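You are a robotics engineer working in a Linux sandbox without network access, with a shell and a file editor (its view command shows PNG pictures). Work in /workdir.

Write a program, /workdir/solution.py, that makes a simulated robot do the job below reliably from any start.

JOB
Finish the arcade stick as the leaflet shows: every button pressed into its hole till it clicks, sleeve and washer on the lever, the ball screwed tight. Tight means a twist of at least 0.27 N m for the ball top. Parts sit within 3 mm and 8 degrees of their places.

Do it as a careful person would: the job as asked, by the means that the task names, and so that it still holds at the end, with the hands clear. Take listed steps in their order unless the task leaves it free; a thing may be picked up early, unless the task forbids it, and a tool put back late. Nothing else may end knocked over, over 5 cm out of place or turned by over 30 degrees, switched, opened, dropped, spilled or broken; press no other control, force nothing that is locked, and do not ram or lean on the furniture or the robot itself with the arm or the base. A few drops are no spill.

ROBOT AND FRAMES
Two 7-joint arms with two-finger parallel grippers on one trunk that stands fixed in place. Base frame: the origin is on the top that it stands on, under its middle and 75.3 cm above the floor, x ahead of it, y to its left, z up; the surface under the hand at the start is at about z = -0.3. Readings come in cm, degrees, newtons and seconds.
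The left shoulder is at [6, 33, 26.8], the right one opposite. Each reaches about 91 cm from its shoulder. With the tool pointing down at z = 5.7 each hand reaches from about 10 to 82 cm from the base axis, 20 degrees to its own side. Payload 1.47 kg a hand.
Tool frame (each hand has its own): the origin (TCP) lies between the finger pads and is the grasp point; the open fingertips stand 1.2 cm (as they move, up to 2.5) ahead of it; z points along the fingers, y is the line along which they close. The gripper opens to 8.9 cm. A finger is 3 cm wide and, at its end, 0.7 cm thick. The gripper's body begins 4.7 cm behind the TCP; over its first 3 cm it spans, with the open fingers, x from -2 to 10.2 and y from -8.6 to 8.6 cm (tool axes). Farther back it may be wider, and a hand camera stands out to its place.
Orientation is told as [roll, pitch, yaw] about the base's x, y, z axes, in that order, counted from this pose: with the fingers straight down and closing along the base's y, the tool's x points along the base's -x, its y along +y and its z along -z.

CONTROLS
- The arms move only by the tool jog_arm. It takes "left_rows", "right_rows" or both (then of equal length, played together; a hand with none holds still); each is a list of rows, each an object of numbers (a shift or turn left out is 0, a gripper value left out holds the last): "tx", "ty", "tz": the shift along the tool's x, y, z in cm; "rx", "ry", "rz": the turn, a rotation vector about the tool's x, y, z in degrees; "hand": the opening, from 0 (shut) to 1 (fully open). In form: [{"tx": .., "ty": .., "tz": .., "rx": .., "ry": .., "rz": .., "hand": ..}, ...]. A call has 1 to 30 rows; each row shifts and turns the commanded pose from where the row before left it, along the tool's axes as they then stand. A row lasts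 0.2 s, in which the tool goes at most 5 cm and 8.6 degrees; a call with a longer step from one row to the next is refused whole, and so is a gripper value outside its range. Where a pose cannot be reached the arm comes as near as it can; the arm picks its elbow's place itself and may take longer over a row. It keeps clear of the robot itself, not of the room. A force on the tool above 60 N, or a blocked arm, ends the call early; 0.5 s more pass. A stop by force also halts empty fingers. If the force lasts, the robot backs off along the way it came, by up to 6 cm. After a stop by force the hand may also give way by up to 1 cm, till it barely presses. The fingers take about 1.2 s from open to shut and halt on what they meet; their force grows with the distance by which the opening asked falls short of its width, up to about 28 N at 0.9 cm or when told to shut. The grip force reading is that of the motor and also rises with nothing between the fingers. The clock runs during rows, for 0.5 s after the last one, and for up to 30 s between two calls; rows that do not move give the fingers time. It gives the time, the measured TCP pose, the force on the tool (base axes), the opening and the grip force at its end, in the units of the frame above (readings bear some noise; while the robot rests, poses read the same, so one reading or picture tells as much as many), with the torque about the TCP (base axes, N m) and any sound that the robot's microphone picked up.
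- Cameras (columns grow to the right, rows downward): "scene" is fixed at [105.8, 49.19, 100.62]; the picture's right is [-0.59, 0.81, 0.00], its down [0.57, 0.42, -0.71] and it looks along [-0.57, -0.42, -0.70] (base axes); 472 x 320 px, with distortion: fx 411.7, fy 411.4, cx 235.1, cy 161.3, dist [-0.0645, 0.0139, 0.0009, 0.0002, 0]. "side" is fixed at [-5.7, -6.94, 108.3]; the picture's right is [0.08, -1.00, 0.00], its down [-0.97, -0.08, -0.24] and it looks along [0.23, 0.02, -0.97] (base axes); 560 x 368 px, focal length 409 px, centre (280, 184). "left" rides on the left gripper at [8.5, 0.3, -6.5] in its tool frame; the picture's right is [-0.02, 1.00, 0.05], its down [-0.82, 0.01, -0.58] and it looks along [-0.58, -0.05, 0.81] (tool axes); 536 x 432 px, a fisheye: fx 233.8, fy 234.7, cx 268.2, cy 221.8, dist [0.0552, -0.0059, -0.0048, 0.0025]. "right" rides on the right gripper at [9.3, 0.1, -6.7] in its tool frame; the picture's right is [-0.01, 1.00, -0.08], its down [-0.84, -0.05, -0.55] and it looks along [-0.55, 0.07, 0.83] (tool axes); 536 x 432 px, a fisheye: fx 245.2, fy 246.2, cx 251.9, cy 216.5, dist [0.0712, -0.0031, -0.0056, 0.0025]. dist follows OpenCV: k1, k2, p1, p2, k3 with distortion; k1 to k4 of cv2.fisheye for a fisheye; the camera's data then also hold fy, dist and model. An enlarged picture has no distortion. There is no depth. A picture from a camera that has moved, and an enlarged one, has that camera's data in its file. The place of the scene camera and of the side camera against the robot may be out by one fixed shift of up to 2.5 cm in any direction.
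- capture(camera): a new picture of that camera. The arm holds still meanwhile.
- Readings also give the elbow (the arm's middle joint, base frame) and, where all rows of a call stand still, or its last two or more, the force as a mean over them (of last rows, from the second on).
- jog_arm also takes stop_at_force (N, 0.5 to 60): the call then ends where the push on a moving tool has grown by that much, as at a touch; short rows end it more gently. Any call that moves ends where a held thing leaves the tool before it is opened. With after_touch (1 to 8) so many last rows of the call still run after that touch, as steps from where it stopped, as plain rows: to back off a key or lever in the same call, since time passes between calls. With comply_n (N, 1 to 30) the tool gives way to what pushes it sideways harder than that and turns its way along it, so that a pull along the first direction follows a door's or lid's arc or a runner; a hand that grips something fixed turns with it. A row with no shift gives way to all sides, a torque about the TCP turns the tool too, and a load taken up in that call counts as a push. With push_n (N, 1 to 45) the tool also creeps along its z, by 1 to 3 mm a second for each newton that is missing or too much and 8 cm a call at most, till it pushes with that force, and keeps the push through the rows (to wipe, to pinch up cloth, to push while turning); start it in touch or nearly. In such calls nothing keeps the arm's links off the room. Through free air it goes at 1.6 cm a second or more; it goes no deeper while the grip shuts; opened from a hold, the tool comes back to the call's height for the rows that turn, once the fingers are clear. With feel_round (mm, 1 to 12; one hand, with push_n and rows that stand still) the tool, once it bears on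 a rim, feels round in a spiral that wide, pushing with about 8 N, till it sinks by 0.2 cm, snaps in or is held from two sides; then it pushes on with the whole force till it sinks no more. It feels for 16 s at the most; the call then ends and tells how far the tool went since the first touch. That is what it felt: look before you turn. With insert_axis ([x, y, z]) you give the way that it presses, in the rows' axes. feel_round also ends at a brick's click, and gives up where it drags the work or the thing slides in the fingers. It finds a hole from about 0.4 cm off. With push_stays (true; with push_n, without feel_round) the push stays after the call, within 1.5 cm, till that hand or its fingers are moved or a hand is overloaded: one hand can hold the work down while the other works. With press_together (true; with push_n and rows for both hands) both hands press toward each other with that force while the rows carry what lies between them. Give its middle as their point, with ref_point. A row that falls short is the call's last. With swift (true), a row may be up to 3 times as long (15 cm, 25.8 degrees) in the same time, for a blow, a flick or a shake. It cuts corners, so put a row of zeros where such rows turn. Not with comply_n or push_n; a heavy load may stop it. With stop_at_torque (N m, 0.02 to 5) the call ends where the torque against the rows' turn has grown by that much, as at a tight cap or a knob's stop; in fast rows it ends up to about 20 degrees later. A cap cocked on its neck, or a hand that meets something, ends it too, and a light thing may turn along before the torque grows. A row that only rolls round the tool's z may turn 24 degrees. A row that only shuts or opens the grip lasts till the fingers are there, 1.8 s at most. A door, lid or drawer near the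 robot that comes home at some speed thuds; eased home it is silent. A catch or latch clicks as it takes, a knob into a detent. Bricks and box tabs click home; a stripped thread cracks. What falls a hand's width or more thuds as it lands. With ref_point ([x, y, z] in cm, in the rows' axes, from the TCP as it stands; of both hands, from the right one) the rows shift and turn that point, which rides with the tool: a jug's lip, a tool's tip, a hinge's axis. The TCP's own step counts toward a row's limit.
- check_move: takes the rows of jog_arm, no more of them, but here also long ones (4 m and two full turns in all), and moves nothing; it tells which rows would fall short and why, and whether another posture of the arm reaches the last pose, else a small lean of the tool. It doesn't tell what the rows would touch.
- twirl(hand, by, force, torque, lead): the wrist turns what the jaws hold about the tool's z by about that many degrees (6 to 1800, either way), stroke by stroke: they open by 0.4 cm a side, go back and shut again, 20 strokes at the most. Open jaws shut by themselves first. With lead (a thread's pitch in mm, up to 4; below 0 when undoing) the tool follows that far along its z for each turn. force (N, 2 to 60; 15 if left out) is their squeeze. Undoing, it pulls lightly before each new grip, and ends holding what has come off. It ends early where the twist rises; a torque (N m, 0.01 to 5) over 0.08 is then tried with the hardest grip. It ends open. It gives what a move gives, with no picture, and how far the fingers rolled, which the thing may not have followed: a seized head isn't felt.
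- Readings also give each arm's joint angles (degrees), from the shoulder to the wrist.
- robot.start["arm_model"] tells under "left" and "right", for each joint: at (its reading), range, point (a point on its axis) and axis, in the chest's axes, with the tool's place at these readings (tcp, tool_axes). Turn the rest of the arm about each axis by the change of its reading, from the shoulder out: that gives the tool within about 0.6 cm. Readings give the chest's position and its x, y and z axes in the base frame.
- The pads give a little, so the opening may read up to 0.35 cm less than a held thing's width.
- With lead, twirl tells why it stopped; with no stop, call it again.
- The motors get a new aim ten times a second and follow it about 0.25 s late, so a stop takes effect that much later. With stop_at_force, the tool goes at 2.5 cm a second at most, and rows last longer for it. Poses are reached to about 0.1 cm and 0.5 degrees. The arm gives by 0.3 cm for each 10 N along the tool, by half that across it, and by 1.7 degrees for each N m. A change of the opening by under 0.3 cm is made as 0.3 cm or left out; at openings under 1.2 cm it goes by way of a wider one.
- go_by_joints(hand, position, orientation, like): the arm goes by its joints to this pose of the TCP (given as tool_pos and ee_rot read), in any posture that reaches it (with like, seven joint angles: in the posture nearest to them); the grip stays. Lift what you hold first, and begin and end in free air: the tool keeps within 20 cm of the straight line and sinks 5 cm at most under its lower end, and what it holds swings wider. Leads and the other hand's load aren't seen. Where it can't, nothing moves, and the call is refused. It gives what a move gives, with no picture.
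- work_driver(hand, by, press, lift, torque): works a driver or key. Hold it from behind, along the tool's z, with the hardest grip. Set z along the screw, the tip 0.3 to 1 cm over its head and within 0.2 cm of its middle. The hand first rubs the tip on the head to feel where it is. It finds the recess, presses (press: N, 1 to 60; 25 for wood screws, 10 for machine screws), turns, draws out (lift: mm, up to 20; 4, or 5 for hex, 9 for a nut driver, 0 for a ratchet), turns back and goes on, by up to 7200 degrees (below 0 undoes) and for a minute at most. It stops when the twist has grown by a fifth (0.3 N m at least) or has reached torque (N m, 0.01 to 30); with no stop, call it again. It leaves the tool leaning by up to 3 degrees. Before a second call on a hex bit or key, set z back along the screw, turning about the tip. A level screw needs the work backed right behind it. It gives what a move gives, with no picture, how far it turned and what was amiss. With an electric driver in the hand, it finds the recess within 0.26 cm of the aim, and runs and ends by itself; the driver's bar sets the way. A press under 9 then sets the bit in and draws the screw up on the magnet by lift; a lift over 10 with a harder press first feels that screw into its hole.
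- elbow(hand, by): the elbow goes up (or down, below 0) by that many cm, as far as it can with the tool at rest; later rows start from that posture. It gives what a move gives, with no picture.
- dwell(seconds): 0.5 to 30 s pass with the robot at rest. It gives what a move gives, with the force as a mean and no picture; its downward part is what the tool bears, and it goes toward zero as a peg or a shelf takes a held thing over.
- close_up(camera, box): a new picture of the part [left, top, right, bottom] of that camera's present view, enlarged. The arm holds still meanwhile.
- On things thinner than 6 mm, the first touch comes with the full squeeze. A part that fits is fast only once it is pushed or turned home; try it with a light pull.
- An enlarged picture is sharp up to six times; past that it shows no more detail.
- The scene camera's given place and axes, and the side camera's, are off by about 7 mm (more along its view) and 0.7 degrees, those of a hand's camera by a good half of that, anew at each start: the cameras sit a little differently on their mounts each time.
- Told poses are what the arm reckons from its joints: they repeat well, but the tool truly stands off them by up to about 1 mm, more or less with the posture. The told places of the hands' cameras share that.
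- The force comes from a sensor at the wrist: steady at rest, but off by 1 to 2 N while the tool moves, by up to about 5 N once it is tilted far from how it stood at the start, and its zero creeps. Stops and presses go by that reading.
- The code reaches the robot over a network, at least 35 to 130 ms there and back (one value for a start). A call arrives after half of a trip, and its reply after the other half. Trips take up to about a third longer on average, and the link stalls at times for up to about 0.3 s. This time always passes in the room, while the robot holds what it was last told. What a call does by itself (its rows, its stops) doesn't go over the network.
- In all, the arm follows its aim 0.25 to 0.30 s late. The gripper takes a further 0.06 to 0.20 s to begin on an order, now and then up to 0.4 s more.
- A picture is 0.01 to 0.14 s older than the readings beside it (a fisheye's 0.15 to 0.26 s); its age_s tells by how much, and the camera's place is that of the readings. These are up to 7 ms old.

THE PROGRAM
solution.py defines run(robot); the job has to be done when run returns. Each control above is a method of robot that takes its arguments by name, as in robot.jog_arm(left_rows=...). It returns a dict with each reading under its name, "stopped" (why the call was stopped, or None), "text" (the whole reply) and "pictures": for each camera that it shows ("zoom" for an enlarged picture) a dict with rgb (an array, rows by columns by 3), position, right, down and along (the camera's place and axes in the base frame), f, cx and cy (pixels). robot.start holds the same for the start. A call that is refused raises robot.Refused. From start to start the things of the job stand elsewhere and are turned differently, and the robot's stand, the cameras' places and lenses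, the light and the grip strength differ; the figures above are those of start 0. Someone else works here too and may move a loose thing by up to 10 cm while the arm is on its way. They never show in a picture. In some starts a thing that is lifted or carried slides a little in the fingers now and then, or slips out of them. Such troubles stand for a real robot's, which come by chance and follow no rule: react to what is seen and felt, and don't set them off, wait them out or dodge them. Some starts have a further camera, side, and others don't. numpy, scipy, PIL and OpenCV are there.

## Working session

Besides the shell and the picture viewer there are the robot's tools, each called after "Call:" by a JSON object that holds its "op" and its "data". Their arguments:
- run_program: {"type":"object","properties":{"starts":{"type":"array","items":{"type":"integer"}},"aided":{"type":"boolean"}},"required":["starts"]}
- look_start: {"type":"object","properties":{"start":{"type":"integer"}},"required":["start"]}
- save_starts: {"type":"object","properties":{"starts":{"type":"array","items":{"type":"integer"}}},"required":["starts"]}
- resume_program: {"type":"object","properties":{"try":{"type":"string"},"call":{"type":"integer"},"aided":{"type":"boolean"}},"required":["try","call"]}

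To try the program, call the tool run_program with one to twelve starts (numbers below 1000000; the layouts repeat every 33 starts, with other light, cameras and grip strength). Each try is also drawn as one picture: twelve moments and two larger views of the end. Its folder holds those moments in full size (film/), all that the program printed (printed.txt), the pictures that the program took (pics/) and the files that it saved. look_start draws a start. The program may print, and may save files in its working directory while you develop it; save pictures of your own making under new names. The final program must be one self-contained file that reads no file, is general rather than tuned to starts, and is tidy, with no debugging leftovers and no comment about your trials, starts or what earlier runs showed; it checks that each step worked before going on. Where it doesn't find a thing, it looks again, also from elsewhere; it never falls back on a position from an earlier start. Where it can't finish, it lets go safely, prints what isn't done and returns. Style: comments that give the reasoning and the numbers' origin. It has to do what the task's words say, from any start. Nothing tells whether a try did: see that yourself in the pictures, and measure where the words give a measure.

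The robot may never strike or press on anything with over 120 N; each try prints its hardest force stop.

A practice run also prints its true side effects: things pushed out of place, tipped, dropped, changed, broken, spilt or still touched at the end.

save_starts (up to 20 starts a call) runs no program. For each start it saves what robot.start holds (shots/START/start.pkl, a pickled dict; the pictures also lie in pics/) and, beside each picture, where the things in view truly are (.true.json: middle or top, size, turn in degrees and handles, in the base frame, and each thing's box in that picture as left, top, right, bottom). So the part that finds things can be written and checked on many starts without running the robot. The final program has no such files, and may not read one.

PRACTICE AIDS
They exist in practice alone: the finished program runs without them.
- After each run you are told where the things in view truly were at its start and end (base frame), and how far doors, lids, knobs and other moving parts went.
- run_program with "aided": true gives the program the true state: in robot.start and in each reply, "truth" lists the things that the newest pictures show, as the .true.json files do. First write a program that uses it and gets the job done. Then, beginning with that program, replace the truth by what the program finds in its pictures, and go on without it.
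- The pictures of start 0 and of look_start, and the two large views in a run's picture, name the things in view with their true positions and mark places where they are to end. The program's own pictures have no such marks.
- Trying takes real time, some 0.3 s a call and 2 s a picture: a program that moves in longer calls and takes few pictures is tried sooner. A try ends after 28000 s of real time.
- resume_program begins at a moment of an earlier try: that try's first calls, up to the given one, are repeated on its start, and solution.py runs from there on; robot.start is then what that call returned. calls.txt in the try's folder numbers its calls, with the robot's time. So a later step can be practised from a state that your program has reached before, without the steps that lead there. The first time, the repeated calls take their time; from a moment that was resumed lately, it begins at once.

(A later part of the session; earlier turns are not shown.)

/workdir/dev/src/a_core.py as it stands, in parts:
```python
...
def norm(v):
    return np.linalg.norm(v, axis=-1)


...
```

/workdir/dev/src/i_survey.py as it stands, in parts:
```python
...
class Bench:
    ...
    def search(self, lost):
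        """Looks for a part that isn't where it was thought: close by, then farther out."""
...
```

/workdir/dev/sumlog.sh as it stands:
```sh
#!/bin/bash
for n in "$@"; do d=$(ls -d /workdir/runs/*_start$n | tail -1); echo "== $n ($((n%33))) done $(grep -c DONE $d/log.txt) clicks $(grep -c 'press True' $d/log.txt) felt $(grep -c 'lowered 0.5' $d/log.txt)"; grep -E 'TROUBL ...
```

```bash
cd /workdir/runs; cat > /tmp/h.py <<'E'
import re,glob,numpy as np
R=[]
for f in sorted(glob.glob('01[2-9]*/log.txt')+glob.glob('02*/log.txt')):
    kind=''
    for l in open(f):
        m=re.search(r'PICK (\w+)',l)
        if m: kind=m[1]
        m=re.search(r'\[(\d+)\] hold ([\d.]+) (\[.*?\]) slid ([\d.]+) (\[.*?\]) ([\d.]+) ERR (\[.*?\]) tilt (\d+)/(\d+)',l)
        if m: R.append((f[:-8],kind,int(m[1]),float(m[2]),eval(m[3]),float(m[4]),eval(m[5]),float(m[6]),eval(m[7]),int(m[8]),int(m[9])))
print(len(R))
for r in R:
    if np.linalg.norm(r[8])>0.25 or abs(r[9]-r[10])>3 or r[5]>r[3]+0.08 or abs(r[4][0])>.25: print(*r)
E
python3 /tmp/h.py | cut -c1-150
```

```text
557
014_start71 large 858 0.91 [0.19, 0.0, 0.03] 0.94 [-0.14, 0.01, 0.12] 1.11 [0.37, 0.05, -0.08] 0 1
014_start71 large 860 0.91 [-0.08, -0.01, 0.02] 0.92 [-0.11, 0.01, 0.09] 0.93 [0.26, 0.05, -0.09] 0 1
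014_start71 large 862 0.92 [0.03, 0.0, 0.03] 0.94 [-0.11, 0.01, 0.09] 0.65 [0.27, 0.05, 0.0] 0 1
014_start71 large 864 0.94 [-0.06, 0.01, 0.02] 0.93 [-0.06, 0.01, 0.05] 0.66 [0.28, 0.06, -0.01] 0 1
014_start71 large 866 0.93 [-0.01, -0.0, 0.02] 0.93 [-0.06, 0.01, 0.05] 0.61 [0.24, 0.09, -0.03] 0 1
014_start71 large 898 0.94 [0.01, 0.01, 0.0] 0.94 [-0.02, 0.0, 0.02] 0.76 [0.24, 0.04, 0.08] 0 1
014_start71 large 904 0.93 [0.03, -0.03, 0.0] 0.95 [-0.03, 0.01, 0.04] 1.37 [0.25, 0.06, 0.09] 0 1
014_start71 large 922 0.92 [0.13, 0.03, 0.03] 0.94 [-0.15, 0.0, 0.13] 0.5 [0.29, 0.08, 0.01] 0 1
014_start71 large 924 0.92 [-0.03, -0.02, 0.03] 0.94 [-0.14, 0.0, 0.12] 0.42 [0.32, 0.06, -0.02] 0 1
014_start71 large 926 0.94 [-0.04, 0.0, 0.03] 0.95 [-0.11, -0.0, 0.09] 0.44 [0.31, 0.13, 0.01] 0 1
014_start71 large 932 0.93 [-0.01, 0.01, 0.02] 0.94 [-0.06, -0.0, 0.05] 0.45 [0.23, 0.12, 0.03] 0 1
014_start71 large 952 0.91 [-0.04, 0.07, 0.0] 0.91 [0.0, -0.0, -0.0] 0.4 [0.2, 0.13, 0.11] 0 1
014_start71 large 964 0.89 [-0.0, 0.02, -0.0] 0.9 [0.02, -0.0, -0.02] 0.15 [0.2, 0.12, 0.11] 0 0
014_start71 large 986 0.92 [0.18, 0.01, 0.03] 0.94 [-0.1, 0.01, 0.08] 1.06 [0.26, 0.05, -0.07] 0 1
014_start71 large 988 0.93 [-0.04, 0.02, 0.02] 0.94 [-0.04, 0.01, 0.03] 1.08 [0.26, 0.1, -0.03] 0 1
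014_start71 large 1050 0.9 [0.2, -0.03, 0.02] 0.93 [-0.18, 0.02, 0.16] 0.27 [0.31, -0.0, -0.09] 0 0
014_start71 large 1054 0.93 [0.03, 0.02, 0.03] 0.93 [-0.1, 0.0, 0.09] 0.26 [0.28, 0.12, 0.0] 0 1
014_start71 large 1060 0.95 [-0.03, 0.0, 0.02] 0.95 [-0.04, -0.0, 0.04] 0.26 [0.23, 0.09, 0.07] 0 1
014_start71 large 1072 0.93 [0.02, -0.01, 0.01] 0.93 [-0.02, -0.0, 0.02] 0.12 [0.2, 0.11, 0.13] 0 0
014_start71 large 1076 0.94 [0.02, 0.02, -0.0] 0.94 [0.01, -0.0, -0.01] 0.1 [0.21, 0.11, 0.11] 0 0
014_start71 large 1090 0.92 [0.05, -0.03, 0.01] 0.92 [-0.01, 0.0, 0.01] 0.17 [0.23, 0.08, 0.14] 0 1
014_start71 large 1114 0.91 [0.1, 0.0, 0.03] 0.91 [-0.13, 0.0, 0.11] 0.6 [0.29, 0.04, -0.01] 0 1
014_start71 large 1116 0.92 [-0.02, 0.02, 0.02] 0.92 [-0.1, -0.0, 0.08] 0.57 [0.27, 0.1, -0.02] 0 0
014_start71 large 1118 0.93 [-0.01, -0.04, 0.03] 0.94 [-0.12, 0.01, 0.1] 0.42 [0.24, 0.1, 0.05] 0 1
014_start71 large 1124 0.94 [0.01, -0.01, 0.02] 0.93 [-0.05, -0.0, 0.04] 0.52 [0.23, 0.15, 0.01] 0 1
014_start71 large 1158 0.91 [0.01, -0.03, -0.0] 0.92 [0.02, 0.0, -0.01] 0.09 [0.18, 0.09, 0.16] 0 0
014_start71 large 1228 0.92 [0.07, -0.0, 0.03] 0.94 [-0.12, 0.01, 0.1] 1.3 [0.3, 0.12, -0.08] 0 1
014_start71 large 1230 0.94 [-0.07, 0.02, 0.02] 0.94 [-0.07, -0.0, 0.05] 1.06 [0.24, 0.08, 0.01] 0 1
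014_start71 large 1268 0.97 [0.01, 0.02, 0.01] 0.96 [-0.02, -0.0, 0.02] 0.42 [0.24, 0.06, 0.07] 0 1
014_start71 large 1294 0.94 [-0.08, 0.02, 0.02] 0.94 [-0.09, 0.0, 0.08] 0.4 [0.24, 0.09, -0.01] 0 1
014_start71 large 1296 0.95 [-0.02, 0.01, 0.02] 0.95 [-0.05, -0.0, 0.04] 0.42 [0.23, 0.12, 0.07] 0 1
014_start71 large 1338 0.89 [0.01, 0.01, 0.0] 0.9 [-0.01, -0.0, 0.01] 0.12 [0.25, 0.06, 0.15] 0 0
014_start71 large 1358 0.92 [-0.1, -0.03, 0.02] 0.93 [-0.08, 0.0, 0.07] 0.17 [0.22, 0.12, 0.04] 0 1
014_start71 large 1368 0.94 [0.07, -0.04, 0.01] 0.94 [-0.07, 0.01, 0.07] 0.23 [0.21, 0.11, 0.1] 0 0
014_start71 large 1370 0.93 [-0.03, 0.03, 0.01] 0.94 [-0.03, -0.0, 0.02] 0.19 [0.21, 0.1, 0.1] 0 0
014_start71 large 1420 0.92 [0.16, 0.03, 0.03] 0.93 [-0.08, 0.01, 0.05] 1.65 [0.29, 0.02, 0.0] 0 1
014_start71 large 1464 0.95 [0.01, -0.01, 0.01] 0.95 [-0.02, 0.01, 0.03] 1.15 [0.26, 0.04, 0.09] 0 1
014_start71 large 1486 0.92 [-0.01, 0.05, 0.03] 0.94 [-0.11, 0.0, 0.09] 0.11 [0.27, 0.11, 0.04] 0 0
014_start71 large 1490 0.92 [0.01, -0.03, 0.02] 0.94 [-0.06, 0.0, 0.05] 0.11 [0.22, 0.1, 0.08] 0 0
014_start71 large 1498 0.94 [-0.04, 0.02, 0.0] 0.94 [-0.0, -0.0, 0.0] 0.09 [0.18, 0.15, 0.11] 0 0
014_start77 small 223 0.78 [-0.01, -0.01, 0.0] 0.9 [0.04, 0.0, -0.03] 4.55 [-0.01, -0.07, -0.1] 1 4
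014_start77 small 292 0.83 [-0.04, 0.04, -0.02] 0.93 [0.14, 0.02, -0.14] 2.46 [-0.12, 0.03, 0.02] 0 1
014_start77 large 522 0.73 [0.17, 0.01, 0.01] 0.76 [-0.14, -0.0, 0.27] 6.36 [0.17, -0.01, -0.36] 0 0
014_start90 large 289 0.8 [-0.12, -0.0, -0.02] 0.93 [0.25, -0.02, -0.19] 0.67 [0.05, -0.07, 0.08] 0 0
014_start90 large 442 0.73 [-0.09, -0.04, -0.02] 0.83 [0.19, -0.02, -0.2] 0.25 [-0.06, -0.07, 0.16] 0 0
014_start90 ball 1328 0.91 [0.08, 0.04, 0.02] 0.93 [-0.11, 0.0, 0.12] 0.0 [0.28, 0.13, -0.03] 57 52
014_start90 ball 1352 0.89 [-0.05, -0.07, 0.02] 0.53 [0.66, 0.09, -0.45] 0.0 [0.08, -0.05, -0.1] 0 32
014_start90 ball 1354 0.92 [0.03, 0.01, 0.02] 0.92 [-0.05, -0.0, 0.05] 0.0 [0.04, -0.01, -0.06] 0 32
014_start90 ball 1356 0.92 [-0.02, 0.01, 0.01] 0.92 [-0.03, -0.0, 0.03] 0.0 [0.04, 0.01, -0.08] 0 32
014_start90 ball 1358 0.93 [-0.03, -0.02, 0.01] 0.92 [-0.02, -0.0, 0.02] 0.0 [-0.03, -0.05, -0.03] 0 32
014_start90 ball 1360 0.94 [-0.02, 0.01, 0.0] 0.94 [-0.01, 0.0, 0.01] 0.0 [0.01, 0.0, -0.06] 0 32
014_start90 ball 1362 0.93 [0.02, -0.01, 0.01] 0.93 [-0.01, -0.0, 0.01] 0.0 [0.01, -0.01, -0.04] 0 32
014_start90 ball 1364 0.93 [-0.01, 0.01, 0.01] 0.93 [-0.02, -0.0, 0.02] 0.0 [-0.0, -0.02, -0.04] 0 32
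014_start90 ball 1366 0.9 [-0.04, -0.01, -0.0] 0.71 [0.35, 0.04, -0.46] 0.0 [0.01, -0.02, -0.04] 0 32
014_start90 ball 1368 0.93 [0.01, 0.02, 0.0] 0.93 [-0.0, 0.0, 0.0] 0.0 [-0.03, -0.06, -0.01] 0 33
014_start90 ball 1370 0.91 [0.03, 0.0, 0.0] 0.91 [-0.01, -0.0, 0.01] 0.0 [-0.02, 0.04, 0.03] 0 32
014_start90 ball 1372 0.97 [0.04, -0.0, 0.01] 0.97 [-0.01, -0.0, 0.01] 0.0 [0.1, -0.09, -0.02] 0 32
014_start90 ball 1387 0.95 [-0.02, -0.11, 0.0] 0.95 [-0.0, -0.0, 0.01] 0.0 [-0.12, -0.12, 0.0] 0 55
014_start90 ball 1389 0.97 [0.02, 0.01, 0.0] 0.97 [-0.0, 0.0, 0.0] 0.0 [-0.07, -0.08, -0.06] 0 55
014_start90 ball 1391 0.96 [-0.05, 0.01, -0.01] 0.96 [0.02, 0.0, -0.02] 0.0 [-0.15, -0.1, -0.03] 0 55
014_start90 ball 1393 0.96 [0.01, 0.0, -0.01] 0.96 [0.01, 0.0, -0.01] 0.0 [-0.15, -0.1, -0.04] 0 55
014_start90 ball 1395 0.96 [0.07, 0.02, 0.0] 0.96 [-0.0, -0.0, 0.0] 0.0 [-0.07, -0.05, -0.06] 1 55
014_start90 ball 1397 0.96 [-0.02, -0.01, 0.01] 0.96 [-0.03, -0.0, 0.03] 0.0 [-0.01, -0.11, -0.02] 0 55
014_start90 ball 1399 0.95 [-0.0, -0.0, 0.0] 0.95 [-0.0, -0.0, 0.0] 0.0 [-0.01, -0.04, -0.02] 0 55
014_start90 ball 1401 0.96 [-0.04, -0.0, -0.0] 0.96 [0.01, 0.0, -0.01] 0.0 [-0.06, -0.09, 0.01] 0 55
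014_start90 ball 1403 0.96 [0.0, 0.02, -0.01] 0.96 [0.02, 0.0, -0.02] 0.0 [-0.06, -0.04, 0.02] 0 55
014_start90 ball 1405 0.96 [0.04, -0.03, 0.0] 0.96 [0.0, 0.0, -0.0] 0.0 [-0.13, -0.07, -0.04] 0 55
014_start90 ball 1407 0.98 [0.02, 0.0, 0.0] 0.98 [0.0, 0.0, -0.0] 0.0 [0.01, -0.12, 0.03] 0 55
014_start90 ball 1421 0.96 [-0.03, -0.08, 0.0] 0.96 [-0.0, -0.0, 0.0] 0.0 [-0.12, -0.04, -0.05] 0 55
014_start90 ball 1423 0.96 [-0.01, 0.02, 0.01] 0.96 [-0.01, -0.0, 0.01] 0.0 [-0.11, -0.0, -0.04] 0 55
014_start90 ball 1425 0.96 [0.03, -0.03, 0.01] 0.96 [-0.02, -0.0, 0.02] 0.0 [-0.09, -0.04, -0.01] 0 55
014_start90 ball 1427 0.95 [-0.08, 0.0, -0.01] 0.95 [0.01, 0.0, -0.01] 0.0 [-0.15, -0.14, 0.02] 0 55
014_start90 ball 1429 0.96 [0.05, -0.01, 0.0] 0.96 [0.0, 0.0, -0.0] 0.0 [-0.04, -0.14, 0.01] 0 55
014_start90 ball 1431 0.96 [-0.03, 0.0, 0.0] 0.96 [0.0, -0.0, -0.0] 0.0 [-0.07, -0.08, -0.06] 0 55
014_start90 ball 1433 0.96 [0.08, 0.0, 0.02] 0.96 [-0.03, -0.0, 0.03] 0.0 [-0.04, -0.09, -0.07] 0 55
014_start90 ball 1435 0.95 [-0.09, 0.01, -0.01] 0.96 [0.01, -0.0, -0.01] 0.0 [-0.06, -0.14, -0.04] 0 55
014_start90 ball 1437 0.96 [0.01, 0.0, -0.0] 0.96 [0.0, -0.0, -0.0] 0.0 [-0.15, -0.12, -0.04] 0 55
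014_start90 ball 1439 0.95 [0.01, -0.01, -0.0] 0.95 [0.01, 0.0, -0.01] 0.0 [-0.1, -0.12, -0.03] 0 55
014_start90 ball 1441 0.98 [0.05, 0.0, 0.01] 0.98 [-0.01, -0.0, 0.01] 0.0 [0.01, -0.06, -0.01] 0 55
014_start90 ball 1455 0.96 [-0.05, -0.08, -0.01] 0.96 [0.02, 0.0, -0.02] 0.0 [-0.08, -0.07, -0.01] 0 55
014_start90 ball 1457 0.96 [0.02, -0.01, 0.0] 0.96 [-0.0, -0.0, 0.0] 0.0 [-0.05, -0.08, -0.06] 0 55
014_start90 ball 1459 0.94 [-0.01, -0.01, -0.0] 0.95 [0.01, 0.0, -0.01] 0.0 [-0.12, -0.01, -0.04] 0 55
014_start90 ball 1461 0.94 [-0.01, 0.0, -0.0] 0.94 [0.01, 0.0, -0.0] 0.0 [-0.13, -0.01, -0.04] 0 55
014_start90 ball 1463 0.95 [0.01, 0.02, -0.01] 0.95 [0.01, 0.0, -0.01] 0.0 [-0.11, -0.08, 0.01] 0 55
014_start90 ball 1465 0.95 [0.05, -0.0, 0.01] 0.95 [-0.01, -0.0, 0.01] 0.0 [-0.07, -0.1, -0.05] 0 55
014_start90 ball 1467 0.95 [-0.06, -0.02, -0.0] 0.95 [0.0, -0.0, -0.0] 0.0 [-0.07, -0.14, -0.04] 0 55
014_start90 ball 1469 0.96 [0.0, -0.0, 0.0] 0.96 [-0.0, 0.0, 0.0] 0.0 [-0.07, -0.14, -0.03] 0 55
014_start90 ball 1471 0.95 [0.03, 0.03, 0.01] 0.95 [-0.01, -0.0, 0.01] 0.0 [-0.08, -0.06, -0.0] 0 55
014_start90 ball 1473 0.96 [-0.03, 0.0, -0.0] 0.96 [0.01, 0.0, -0.01] 0.0 [-0.1, -0.11, 0.0] 0 55
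014_start90 ball 1475 0.98 [0.01, -0.01, 0.0] 0.98 [-0.0, -0.0, 0.0] 0.0 [0.04, -0.03, 0.02] 0 55
014_start90 ball 1489 0.96 [-0.06, -0.07, 0.01] 0.96 [-0.03, -0.0, 0.02] 0.0 [-0.09, -0.03, -0.03] 0 55
015_start104 small 196 0.66 [0.04, 0.03, 0.0] 0.57 [1.0, -0.08, -0.89] 10.0 [0.16, 0.06, -0.03] 84 88
015_start34 small 388 0.77 [-0.01, -0.02, -0.02] 0.86 [0.12, 0.01, -0.11] 2.17 [-0.06, -0.04, 0.05] 0 1
015_start34 small 414 0.67 [-0.01, 0.01, -0.01] 0.76 [0.15, 0.01, -0.15] 0.77 [-0.11, -0.01, 0.03] 0 0
015_start58 small 244 0.72 [-0.11, 0.03, -0.02] 0.8 [0.23, -0.01, -0.21] 4.52 [-0.12, -0.06, -0.03] 0 0
015_start58 ball 552 0.98 [-0.05, -0.0, -0.02] 0.98 [0.07, -0.0, -0.07] 0.0 [-0.18, -0.08, -0.0] 0 55
015_start58 ball 586 0.96 [-0.11, 0.01, -0.02] 0.97 [0.12, 0.01, -0.14] 0.0 [-0.24, 0.04, 0.1] 0 58
015_start58 ball 599 0.95 [0.04, 0.02, -0.01] 0.96 [0.13, 0.0, -0.15] 0.0 [-0.18, 0.07, 0.12] 1 58
015_start58 ball 612 0.95 [-0.0, -0.01, -0.02] 0.96 [0.11, -0.0, -0.12] 0.0 [-0.22, 0.07, 0.08] 1 58
015_start58 ball 627 0.97 [0.01, 0.02, -0.02] 0.98 [0.09, 0.01, -0.1] 0.0 [-0.22, 0.11, 0.12] 0 59
015_start58 ball 662 0.98 [-0.01, 0.03, 0.02] 0.99 [-0.08, -0.0, 0.08] 0.0 [0.1, 0.1, -0.16] 0 55
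015_start58 ball 674 0.98 [-0.13, -0.01, -0.02] 0.97 [0.05, 0.0, -0.05] 0.0 [0.0, 0.07, 0.06] 2 62
015_start58 ball 687 0.97 [-0.04, 0.0, -0.02] 0.97 [0.1, 0.01, -0.11] 0.0 [-0.13, 0.12, 0.04] 1 62
015_start58 ball 702 0.96 [0.0, 0.02, -0.02] 0.96 [0.06, 0.01, -0.06] 0.0 [-0.06, 0.15, 0.07] 0 61
015_start58 ball 734 0.88 [0.02, 0.01, 0.02] 0.89 [-0.06, -0.0, 0.06] 0.0 [0.06, 0.08, -0.08] 0 55
015_start58 ball 747 0.86 [-0.06, 0.01, 0.02] 0.86 [-0.11, -0.01, 0.11] 0.0 [0.05, 0.17, -0.16] 0 58
015_start58 ball 760 0.84 [-0.06, 0.01, 0.02] 0.86 [-0.09, -0.01, 0.09] 0.0 [-0.01, 0.11, -0.15] 1 57
015_start58 ball 775 0.85 [-0.05, -0.01, 0.01] 0.85 [-0.02, -0.0, 0.02] 0.0 [-0.06, 0.16, -0.02] 0 60
015_start58 ball 800 0.96 [-0.07, -0.01, 0.02] 0.96 [-0.06, 0.0, 0.06] 0.0 [-0.04, 0.0, -0.09] 57 61
015_start74 large 342 0.67 [0.15, -0.06, 0.01] 0.97 [-0.08, 0.01, 0.21] 10.43 [0.09, -0.1, -0.19] 84 94
015_start74 large 582 0.8 [0.0, -0.02, -0.01] 0.93 [0.21, 0.0, -0.19] 1.07 [-0.2, 0.01, 0.17] 0 0
015_start74 washer 641 0.29 [-0.55, -0.02, -0.0] 0.47 [1.75, 0.01, -0.14] 47.55 [-0.5, -0.0, 0.11] 0 35
015_start74 washer 646 0.33 [-0.4, 0.01, -0.0] 0.43 [0.41, -0.02, -1.15] 7.86 [0.79, -0.01, -0.06] 0 21
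015_start88 small 185 0.7 [-0.08, 0.03, -0.0] 0.85 [0.16, 0.01, -0.12] 2.42 [-0.03, -0.02, 0.03] 0 2
015_start88 small 216 0.8 [-0.09, -0.01, -0.02] 0.91 [0.22, -0.0, -0.21] 0.66 [-0.14, 0.01, 0.0] 0 1
015_start88 ball 619 0.93 [0.01, 0.01, 0.02] 0.98 [-0.13, -0.0, 0.14] 0.0 [0.12, -0.03, -0.14] 0 6
022_start123 small 248 0.66 [-0.09, 0.03, -0.01] 0.91 [0.3, -0.03, -0.27] 1.39 [-0.01, 0.08, -0.03] 0 0
022_start123 large 329 0.69 [-0.06, 0.02, -0.01] 0.94 [0.28, -0.04, -0.28] 0.39 [-0.05, 0.03, 0.0] 0 0
022_start47 sleeve 548 0.55 [0.06, -0.01, 0.0] 0.81 [-0.01, -0.01, 0.0] 52.51 [0.01, -0.03, -0.01] 0 1
022_start47 sleeve 553 0.44 [0.01, 0.0, 0.0] 0.27 [1.47, 0.0, 0.98] 4.15 [0.07, -0.03, 0.1] 0 52
022_start47 washer 581 0.81 [-0.28, 0.0, 0.0] 0.82 [-0.01, 0.0, 0.01] 0.84 [0.04, -0.05, 0.11] 0 1
022_start49 sleeve 502 0.75 [0.03, -0.01, 0.0] 0.92 [-0.18, 0.01, 0.18] 0.5 [0.05, 0.03, -0.02] 0 0
022_start53 large 336 0.64 [-0.11, 0.03, -0.01] 0.74 [0.23, -0.02, -0.23] 0.95 [0.02, 0.04, 0.05] 0 1
022_start66 small 175 0.71 [-0.08, 0.01, -0.01] 0.81 [0.25, -0.0, -0.21] 1.69 [0.01, 0.02, 0.03] 0 0
022_start66 large 318 0.78 [-0.09, -0.0, -0.02] 0.94 [0.24, -0.01, -0.2] 1.32 [-0.08, 0.01, 0.02] 0 0
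022_start91 large 363 0.76 [-0.12, -0.01, -0.02] 0.92 [0.26, -0.02, -0.24] 0.82 [-0.12, -0.02, -0.01] 0 0
022_start91 ball 530 0.98 [-0.04, 0.02, 0.02] 0.98 [-0.04, -0.0, 0.04] 0.0 [0.04, 0.03, -0.01] 0 56
```

```bash
cd /workdir/dev; N=30 W=150 ./sumlog.sh 123 91 66 49 53
```

```text
== 123 (24) done 12 clicks 12 felt 4
[147] CLOSER sleeve [33.45, 0.16, 0.1] 0.59
[248] SLID ERR [0.28, 0.05, -0.3] tilt 1/0
[329] SLID ERR [0.23, -0.01, -0.28] tilt 0/0
[497] NO PLAN sleeve [33.57, 0.11, 0.09] 77.0
[630] CLOSER sleeve [33.55, 34.88, 1.18] 0.47
[641] CLOSER sleeve [33.31, 1.06, 0.79] 0.43
[650] CLOSER sleeve [28.87, 37.1, 0.14] 0.41
[659] CLOSER sleeve [50.08, -38.53, -0.22] 0.4
[670] TROUBLE sleeve it is not in sight
[808] CLOSER sleeve [13.03, 38.85, -0.16] 0.52
[819] CLOSER sleeve [34.03, 35.08, 1.17] 0.4
[829] CLOSER sleeve [66.63, -31.3, 2.09] 0.4
[840] CLOSER sleeve [33.34, 0.86, 0.1] 0.39
[851] CLOSER sleeve [29.34, 37.77, 0.21] 0.39
[860] CLOSER sleeve [69.06, -27.73, 0.04] 0.38
[871] TROUBLE sleeve it is not in sight
[1009] CLOSER sleeve [13.03, 38.88, -0.21] 0.5
[1020] CLOSER sleeve [33.72, -1.28, 0.03] 0.4
[1031] TROUBLE sleeve it is not in sight
[1168] CLOSER sleeve [66.96, -31.6, 2.02] 0.44
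[1177] TROUBLE sleeve it is not in sight
[1311] CLOSER sleeve [13.02, 38.85, -0.1] 0.5
[1323] CLOSER sleeve [33.55, 34.91, 1.12] 0.45
[1333] CLOSER sleeve [43.76, -39.55, -0.13] 0.43
[1344] CLOSER sleeve [32.91, 1.41, -0.19] 0.41
[1356] CLOSER sleeve [49.68, -39.21, 1.44] 0.4
[1367] CLOSER sleeve [28.84, 37.11, 0.29] 0.39
[1378] TROUBLE sleeve it is not in sight
  File "solution.py", line 2237, in run
  File "solution.py", line 2196, in run
== 91 (25) done 15 clicks 12 felt 6
[363] SLID ERR [0.14, -0.04, -0.25] tilt 1/0
[530] PUT [48.49, -16.94, 2.34] 0.0 2.58
[551] SHOWN not 0.49 ERR [0.2, -0.16, -0.06] tilt 86/99
[554] SHOWN not 0.2 ERR [0.04, 0.05, -0.08] tilt 86/33
[557] SHOWN not 0.81 ERR [0.04, -0.02, -0.03] tilt 86/76
[560] SHOWN 0.69 53.4 ERR [0.03, 0.01, -0.07] tilt 137/139
[566] PUT [48.49, -16.94, 2.46] 57.0 0.96
[589] SHOWN 0.91 0.58 ERR [-0.05, -0.15, 0.0] tilt 87/85
[609] twirl None 720.0 -0.36
[610] twirl TIGHT 11.0 -0.35
[614] real 1259.78 cpu 82.45
== 66 (0) done 15 clicks 12 felt 7
[175] SLID ERR [0.26, 0.02, -0.18] tilt 2/0
[318] SLID ERR [0.17, -0.0, -0.18] tilt 2/0
[489] REFUSED go_by_joints it found no way there; nothing moved
[582] twirl None 720.0 -0.24
[583] twirl TIGHT 158.0 -0.27
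[587] real 1312.98 cpu 68.51
== 49 (16) done 15 clicks 12 felt 3
[142] CLOSER ball [17.84, -5.57, 2.13] 0.62
[502] SLID ERR [-0.12, 0.04, 0.16] tilt 0/0
[557] twirl None 720.0 -0.43
[558] twirl TIGHT 210.0 -0.44
[562] real 1186.81 cpu 60.75
== 53 (20) done 15 clicks 12 felt 6
[336] SLID ERR [0.25, 0.02, -0.18] tilt 1/1
[550] twirl None 720.0 -0.23
[551] twirl TIGHT 1.0 -0.24
[556] real 1203.38 cpu 62.99
```

```bash
cd /workdir/dev; cat src/i_survey.py; cat restore.py; cat hooks.py
```

```text
# ------------------------------------------------------------------------------------ looking

KIT = {'small button': 4, 'large button': 8, 'sleeve': 1, 'washer': 1, 'ball': 1}
# Where each hand's camera stands to see its half of the bench.  Places count from the case, away
# from the robot and to the hand's side: (eye, what it looks at, heading of the picture's width).
# Calibration needs the differing headings and leans.
STATIONS = [((-16, 6), (-6, 2), 0), ((-12, 22), (-3, 12), 90), ((0, 31), (0, 21), 270),
            ((20, 25), (17, 23), 180), ((21, 7), (10, 3), 180)]
# From close by, rightly posed outlines score 0.65 to 0.95 and wrong ones under 0.45.  From far off
# the two ranges meet, so a part that scores under SURE_FIT there gets a closer look.
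GOOD_FIT, SURE_FIT = 0.5, 0.62


class Bench:
    """What is known of the bench, and the looking that finds it out."""

    def __init__(self, robot):
        readings = dict(robot.start, clicks=0)
        self.robot = robot
        self.arms = [Arm(robot, name, readings) for name in ('left', 'right')]
        self.room, self.case = Room(self.arms), Case()
        self.mat = self.leaflet = self.shapes = self.colours = None

    @property
    def parts(self):
        return [thing for thing in self.room.things if isinstance(thing, Part)]

    @property
    def missing(self):
        """The shapes of which some part is neither in its seat nor known to lie somewhere."""
        known = [part.shape.name for part in self.parts + self.case.fitted]
        return [self.shapes[name] for name, count in KIT.items() if known.count(name) < count]

    def look(self, arm, place=None, radius=None):
        """A picture from where the hand is: whole, or enlarged round a place."""
        picture = None
        if place is not None:
            camera = Camera(arm)
            rim = circle(0, radius, 12)[0]
            pixels = camera.project(place + np.vstack([rim, 2.5 * unit(rim) @ camera.rows]))
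            low, high = np.clip([pixels.min(axis=0), pixels.max(axis=0)], 0, camera.size).astype(int)
            if min(high - low) > 12:
                box = [*low.tolist(), *high.tolist()]
                picture = self.robot.close_up(camera=arm.name, box=box)['pictures']['zoom']
        if picture is None:
            picture = self.robot.capture(camera=arm.name)['pictures'][arm.name]
        return View(arm, picture, np.vstack([each.balls() for each in self.arms]))

    def stand(self, arm, *view):
        """Points the arm's camera, with the other arm out of the way."""
        self.room.make_way(arm)
        return self.point_camera(arm, *view)

    def point_camera(self, arm, eye, target, width=None, shift=np.zeros(3)):
        """Brings the camera to eye, or as near as it can, looking at target; False if it can't.

        The picture's width gets the given heading, and there is room for a shift from there.
        """
        out, headings = across(eye - arm.shoulder, UP), np.arange(0, 360, 15.0)
        for give in range(0, 26, 5):
            place = eye + unit(out) * (np.clip(norm(out), 22 + give, 76 - give) - norm(out))
            place[2] = max(eye[2], min(eye[2] + give, 47))
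            axes = axes_from(target - place, heading(headings)) @ axes_from(arm.gaze, heading(90)).T
            position, free = place - axes @ arm.eye, True
            for end in (position + shift, position):
                joints, slack = arm.inverse(end, axes)
                free = free & (slack > 12) & (self.room.gap(arm, joints) > 2)
            if width is None:
                effort = np.abs(joints - arm.joints).max(axis=1)
            else:
                effort = angle(heading(headings), heading(width))
            if free.any():
                self.room.travel(arm, joints[free][effort[free].argmin()])
                return True
        return False

    def tiles(self, arm, middles):
        """Enlarged pictures of those patches of the table that the camera sees steeply."""
        camera = Camera(arm)
        mask = camera.open_pixels(arm.balls())
        return [self.look(arm, middle, 13.5) for middle in middles
                if angle(camera.eye - middle, UP) < 39 and sample(mask, camera.project(middle)) > 0]

    def nearest_arm(self, place):
        return min(self.arms, key=lambda arm: abs(norm(across(place - arm.shoulder, UP)) - 40))

    def find_case(self, first=()):
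        """Looks down from high up, from one place after another, till the case shows."""
        for x, y in (*first, (45, 0), (45, 25), (45, -25), (65, 0), (25, 0), (25, 55), (25, -55)):
            below = np.array([x, y, 0.0])
            arm = self.nearest_arm(below)
            if self.stand(arm, below + 55 * UP, below):
                view = self.look(arm)
                if self.case.search([view], view.eye, (50, 50)):
                    return arm
        raise Trouble('the case is not in sight')

    def glance(self):
        """Looks for the leaflet from where the hands get with their shoulders still."""
        for play, x, ahead in ((0, 40, -20), (0, 25, 25), (20, 45, -10), (40, 45, 10)):
            eye, pairs = np.array([x, 0, 58.0]), []
            for arm in self.arms:
                arm.sweep = arm.sweep + (-play, play)
            for arm in sorted(self.arms, key=lambda arm: abs(arm.joints[0] - 45)):
                shifts = 6 * np.array([heading(-45.0 * arm.side), heading(45.0 * arm.side)])
                if not pairs and self.stand(arm, eye, eye + (ahead, 0, -48), 90, shifts[0]):
                    views, first = [self.look(arm)], arm.position
                    for shift in shifts:
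                        arm.glide(first + shift)
                        views.append(self.look(arm))
                    pairs = list(itertools.combinations(views, 2))
            with contextlib.suppress(Trouble):
                return Leaflet(standing_points(pairs, 0), 0, self.room.random)
        raise Trouble('the leaflet is not in sight')

    def tour(self, twist):
        """Takes both cameras round the stations; returns stereo pairs and enlarged views."""
        middle = self.case.middle * (1, 1, 0)
        outward = angle_about(UP, heading(0), middle) + twist
        frame = turn(outward * UP)[:, :2]
        middles = [middle + frame @ (a, b) for a in (-20, 0, 20) for b in (-33, -11, 11, 33)]
        pairs, views = [], []
        for arm in self.arms:
            for count, (eye, target, width) in enumerate(STATIONS):
                eye, target = (middle + frame @ np.multiply(p, (1, arm.side)) for p in (eye, target))
                shift = 8 * heading(outward + 45 + 90 * count)
                if self.stand(arm, eye - shift / 2 + 48 * UP, target, outward + width, shift):
                    first = self.look(arm)
                    if first.shows(self.case.at(HOLES)).mean() > 0.7:
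                        views.append(self.look(arm, self.case.middle, 14.5))
                    arm.glide(arm.position + shift)
                    pairs.append((first, self.look(arm)))
                    views += self.tiles(arm, middles)
        return pairs, views

    def get_ready(self):
        """Lifts and opens the hands, and finds out how far the shoulders may turn."""
        for arm in self.arms:
            arm.glide(np.append(arm.position[:2], max(arm.position[2], HEADROOM + 11)))
            if arm.opening < FULL_OPENING - 1:
                arm.set_opening(FULL_OPENING)
        self.room.free_shoulders(self.glance(), 2.5)  # a glance may be that far off

    def survey(self, twist):
        """Finds the case, the mat, the leaflet and the parts, and calibrates the cameras."""
        self.find_case()
        self.understand(*self.tour(twist))

    def understand(self, pairs, views):
        room, case = self.room, self.case
        of_case = [view for view in views if view.shows(case.at(HOLES)).mean() > 0.5]
        if len({view.arm for view in of_case}) < 2:
            raise Trouble('the case did not show to both cameras')
        score = case.fit(of_case, (1.2, 1, 0.6, 0.3, 0.15, 0.1), (2, 2, 1, 5, 0.05), self.arms)
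        _log('calibrated', len(of_case), score, case.middle, case.scale, *[a.lens_fix for a in self.arms])  #dev
        if score < GOOD_FIT:
            raise Trouble('the views of the case do not agree')
        wide = [view for pair in pairs for view in pair]
        for view in wide + views:
            view.correct(view.arm.lens_fix)
        room.table = case.foot - MAT_THICKNESS * case.scale
        cloud = standing_points(pairs, room.table)
        self.mat, self.leaflet = Mat(wide + views, case), Leaflet(cloud, room.table, room.random)
        self.colours = self.leaflet.read_colours(views)
        self.shapes, self.far_views = kit_shapes(case.scale), of_case
        room.free_shoulders(self.leaflet, 0)
        room.things, room.clutter = [], None
        room.add_clutter(cloud[room.distance(cloud) > 1.7])
        for thing in (self.mat, case, self.leaflet):
            room.add(thing)
        self.collect(views, case.middle, 52, SURE_FIT)

    def views_of(self, views, place):
        """Up to eight of the sharpest views that have a free sight of the place."""
        def in_sight(view):
            line = place + np.arange(2, 30)[:, None] * unit(view.eye - place)
            return all(thing.solids()[0].distance(line).min() > 0.3 for thing in (self.case, self.leaflet))

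        views = [view for view in views if view.shows(circle(place, 1.5, 8)[0]).mean() > 0.7 and in_sight(view)]
        return sorted(views, key=lambda view: -view.detail(place))[:8]

    def levels(self, place):
        """The heights that something at this place may rest on."""
        on_case, on_mat = self.case.inset(place), self.mat.inset(place)
        return ([self.case.middle[2]] * bool(on_case > -1) + [self.room.table] * bool(on_mat < 1 > on_case)
                + [self.case.foot] * bool(on_mat > -1.5 and on_case < 1))

    def settle(self, part):
        """Puts a part that is nearly upright, or nearly on a level, exactly so."""
        if part.shape.two_way and part.tilt > 90:
            part.axis = -part.axis
        if part.tilt < 7:
            part.axis = UP
        for level in self.levels(part.middle):
            if abs(level + part.shape.depth(part.axis) - part.middle[2]) < 0.35:
                part.middle = np.append(part.middle[:2], level + part.shape.depth(part.axis))

    def best_pose(self, spot, shape, effort):
        """The best-fitting pose of a shape at a spot: upright, at effort 1 lying, at 2 any."""
        levels = self.levels(spot.place)
        if shape.kind == 'washer' or effort == 2:  # the washer comes on a peg; others may lean on things
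            levels = [*levels, *(max(levels) + np.array([0.55, 1.15]))]
        if effort == 0 or shape.kind == 'ball':
            axes = directions([0], 10)
        elif effort == 1:
            axes = directions([LYING[shape.kind]], 10)
        else:
            axes = directions(np.arange(0, 91 if shape.two_way else 181, 15), 15)
        parts = [Part(shape, spot.place + shape.depth(axis) * UP, axis) for axis in axes]
        shifts = [grid((level - spot.place[2]) * UP, np.eye(3), (1, 1), 0.2) for level in levels]
        guesses = spot.guesses(parts, shifts, 1 + 2 * effort)
        return max(guesses, key=lambda part: part.fit(spot.views, (0.3, 0.2, 0.15)))

    def is_taken(self, place, margin):
        """Whether a known part lies within the margin of that place, as seen from above."""
        return any(norm(across(place - part.middle, UP)) < part.shape.radius + margin
                   for part in self.parts + self.case.fitted)

    def find_spots(self, views, middle, half):
        """The round things in a square that are no known part, clearest first."""
        found, rises = [], np.array([0.6, 1.3, 2.0, 2.8])
        for level, on_case in ((self.room.table, False), (self.case.middle[2] - 0.5, True)):
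            centre, size = (self.case.middle, 15) if on_case and half > 15 else (middle, half)
            places, scores = round_spots(views, centre, (size, size), level + rises)
            found += [(score, place) for place, score in zip(places, scores)
                      if (self.case.inset(place) > 0) == on_case and not self.is_taken(place, 0.5)
                      and self.leaflet.solids()[0].distance(place) > 0.2]
        found = [(self.views_of(views, place), place, score)
                 for score, place in sorted(found, key=lambda spot: -spot[0])[:110]]
        return [Spot(*spot) for spot in found if len(spot[0]) > 1]

    def find_parts(self, spots, sure):
        """Adds the missing parts that are surely at some spots; gives the other fits, best first."""
        doubtful = []
        for effort in range(3):
            fits, free = [], [spot for spot in spots if not self.is_taken(spot.place, 0.5)]
            for rank, spot in enumerate(free[:(100, 100, 25)[effort]]):
                # Only the sleeve is faint enough to be among the weak spots.
                rivals = [self.best_pose(spot, shape, effort) for shape in self.missing
                          if shape.kind == 'sleeve' or rank < (50, 30, 20)[effort]]
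                scores = sorted([0] + [part.score for part in rivals])
                fits += [(part, spot, part.score - scores[-2]) for part in rivals if part.score > 0.38]
            for part, spot, lead in sorted(fits, key=lambda fit: -fit[0].score):
                if part.shape not in self.missing or self.is_taken(part.middle, 0.3):
                    continue
                part.colour = part.seen_colour(spot.views)
                if self.is_hole(part, spot.views):
                    continue
                if part.score < sure or lead < 0.05:
                    doubtful.append(part)
                    _log('   not', effort, part.shape.name, part.middle, part.tilt, part.score)  #dev
                    continue
                if part.shape.kind == 'ball':
                    part.find_thread(spot.views)
                self.settle(part)
                self.room.add(part)
                _log('found', effort, part.shape.name, part.middle, part.tilt, part.score, round(lead, 2), part.colour.round())  #dev
        return sorted(doubtful, key=lambda part: -part.score)

    def is_hole(self, part, views):
        """A hole in the panel has a part's outline, but only the washer is as dark as the panel."""
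        if self.case.inset(part.middle) < -0.5 or part.shape.kind == 'washer':
            return False
        panel = self.case.at(rectangle(0, CASE_HALF - 0.7, 1)[0])
        return part.colour.max() < 1.3 * median_colour(views, [panel] * len(views)).max()

    def collect(self, views, middle, half, sure):
        """Finds the missing parts in a square, with a closer look at up to six doubtful ones."""
        spots, visited = self.find_spots(views, middle, half), []
        doubtful = self.find_parts(spots, sure)
        # The other small round things on the mat are its pegs, 1.3 cm high.
        pegs = [np.append(spot.place[:2], self.case.foot + 1.3) for spot in spots
                if spot.roundness > 20 and not self.is_taken(spot.place, 1.3)
                and self.mat.inset(spot.place) > 1.5 and self.case.inset(spot.place) < -1.5]
        self.room.add_clutter(np.reshape(pegs, (-1, 3)))
        for guess in doubtful:
            new = all(norm(guess.middle - place) > 3 for place in visited) and len(visited) < 6
            if new and guess.shape in self.missing and not self.is_taken(guess.middle, 0.3):
                visited.append(guess.middle)
                _log('CLOSER', guess.shape.name, guess.middle, guess.score)  #dev
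                near = [self.look(arm, guess.middle, 5) for arm in self.go_round(guess.middle, 23, 0)]
                self.find_parts(self.find_spots(near, guess.middle, 3), GOOD_FIT + 0.05)

    def go_round(self, place, height, twist):
        """Brings a camera to three sides of a place, that high over it; yields its arm at each."""
        arm = self.nearest_arm(place)
        for way in heading(twist + np.array([0, 120, 240])):
            if self.stand(arm, place + 12 * way + height * UP, place):
                yield arm

    def search(self, lost):
        """Looks for a part that isn't where it was thought: close by, then farther out."""
        near = np.append(lost.middle[:2], self.room.table)
        for half, twist in ((15, 0), (32, 60)):
            middles = [near] if half < 20 else grid(near, np.eye(3), (20, 20), 20).reshape(-1, 3)
            views = [self.tiles(arm, middles) for arm in self.go_round(near, 20 + half, twist)]
            self.collect(sum(views, []), near, half, SURE_FIT)
            if lost.shape not in self.missing:
                break

    def take_stock(self, twist):
        """Finds the case and all loose parts afresh, and is stricter about them than before."""
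        self.find_case()
        views = self.tour(twist)[1]
        self.case.fit([view for view in views if view.shows(self.case.at(HOLES)).mean() > 0.5],
                      (1, 0.6, 0.3, 0.15), (2, 2, 0.05, 5, 1e-6))
        self.room.things = [self.mat, self.case, self.leaflet]
        self.collect(views, self.case.middle, 52, SURE_FIT + 0.05)

    def recalibrate(self, views, panel):
        """Refines the cameras' mounts by near views of the case and its panel's felt height."""
        rise = panel - self.case.middle[2]
        for thing in self.room.things:
            thing.middle = thing.middle + rise * UP
        self.room.table += rise
        score = self.case.fit(self.far_views + views, (0.6, 0.3, 0.15, 0.1), (1, 1, 1e-4, 2, 0.02), self.arms)
        _log('recalibrated', rise, score, self.case.middle, 100 * self.case.scale, *[a.lens_fix for a in self.arms])  #dev
def _restore(robot, path):
    import pickle
    d = pickle.load(open(path, 'rb')); job = Job(robot); b = job.bench
    b.case.middle, b.case.axes, b.case.scale = d['case']; b.mat = Mat.__new__(Mat); b.mat.__dict__ = d['mat']; b.leaflet = Leaflet.__new__(Leaflet); b.leaflet.__dict__ = d['leaf']
    b.colours = d['col']; b.room.table = d['table']; b.room.clutter = cKDTree(d['cl']); b.shapes = kit_shapes(b.case.scale); b.room.things = [b.mat, b.case, b.leaflet]
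    b.room.things += [Part(b.shapes[nm], mi, ax, c) for nm, mi, ax, c in d['parts']]
    for a, s, f in zip(b.arms, d['sweep'], d['fix']): a.sweep, a.lens_fix = s, f
    b.room.free_shoulders(b.leaflet, 0)
    for n, row in enumerate(('small', 'upper', 'lower')):
        shape = b.shapes['large button' if n else 'small button']
        job.steps.append([Seat(f'{row} button {i % 4 + 1}', b.case, shape, HOLES[i], b.colours[i]) for i in range(4 * n, 4 * n + 4)])
    for name in ('sleeve', 'washer', 'ball'): job.steps.append([Seat(name, b.case, b.shapes[name], LEVER)])
    job.seats = {s.name: s for st in job.steps for s in st}
    b.case.filled = [job.seats[n] for n in d['filled']]; job.done = list(b.case.filled)
    return job


# ---- dev hooks
import pickle as _pk, time as _tm, traceback as _tb
_run = run
_LOG = open('log.txt', 'w')
def _log(*a):
    print('[%d]' % len(_Rec.calls), *[np.round(np.float64(x), 2).tolist() if isinstance(x, (np.ndarray, float, np.floating)) else x for x in a], file=_LOG, flush=True)
def _true(part, axes=np.eye(3)):
    T = [t for t in (_Rec.truth or []) if part.shape.name.split()[0] in t['name']]
    if not T: return ''
    t = min(T, key=lambda t: norm(part.middle - t['centre']))
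    return 'ERR %s tilt %.0f/%d' % (np.round((part.middle - t['centre']) @ axes, 2).tolist(), part.tilt, t['tilt'])
def _dump(job):
    b = job.bench
    _pk.dump(dict(case=(b.case.middle, b.case.axes, b.case.scale), mat=b.mat.__dict__, leaf=b.leaflet.__dict__, col=b.colours, table=b.room.table, cl=b.room.clutter.data,
                  parts=[(p.shape.name, p.middle, p.axis, p.colour) for p in b.parts], filled=[s.name for s in b.case.filled], sweep=[a.sweep for a in b.arms], fix=[a.lens_fix for a in b.arms],
                  readings={k: v for k, v in b.arms[0].readings.items() if k.startswith(('left_', 'right_'))}), open('state%d.pkl' % len(_Rec.calls), 'wb'))
class _Rec:
    calls = []; truth = {}
    def __init__(s, robot):
        s._r = robot; s.start = robot.start; s.Refused = robot.Refused; s._f = open('rec.pkl', 'wb')
        _pk.dump({k: v for k, v in robot.start.items() if k != 'pictures'}, s._f); _Rec.truth = robot.start.get('truth')
    def __getattr__(s, name):
        def call(**k):
            t = _tm.time(); where = [f.name for f in _tb.extract_stack()[-9:-1]]
            try: r = getattr(s._r, name)(**k)
            except s.Refused as e:
                _Rec.calls.append(name); _pk.dump((name, k, str(e), 0, where), s._f); _log('REFUSED', name, str(e)[:150]); raise
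            _Rec.calls.append(name)
            if len(_Rec.calls) > 1500: raise RuntimeError('too many calls')
            d = dict(r); d['pictures'] = {c: dict(p, rgb=cv2.imencode('.png', p['rgb'], [cv2.IMWRITE_PNG_COMPRESSION, 1])[1]) for c, p in r.get('pictures', {}).items()}
            _pk.dump((name, k, d, _tm.time() - t, where), s._f); s._f.flush()
            if r.get('truth'): _Rec.truth = r['truth']
            extra = [l for l in r['text'].split('\n') if name not in ('capture', 'close_up') and not l.startswith(('left_', 'right_', 'chest', 'time_s', 'stopped', 'left joints', 'right joints', 'fingers', 'strokes', 'hardest', 'stops so far', 'the left tool went', 'the right tool went')) and l != 'heard: snap']
            if extra or (r.get('stopped') and 'as was asked' not in r['stopped'] and 'it sank' not in r['stopped']): _log('  <', name, r.get('time_s'), (r.get('stopped') or '')[:120], extra)
            return r
        return call
def run(robot):
    t = _tm.time(); c = _tm.process_time()
    try: _run(_Rec(robot))
    except Exception: _log(_tb.format_exc()); print('CRASH', _tb.format_exc()[-300:])
    _log('real', _tm.time() - t, 'cpu', _tm.process_time() - c)
```

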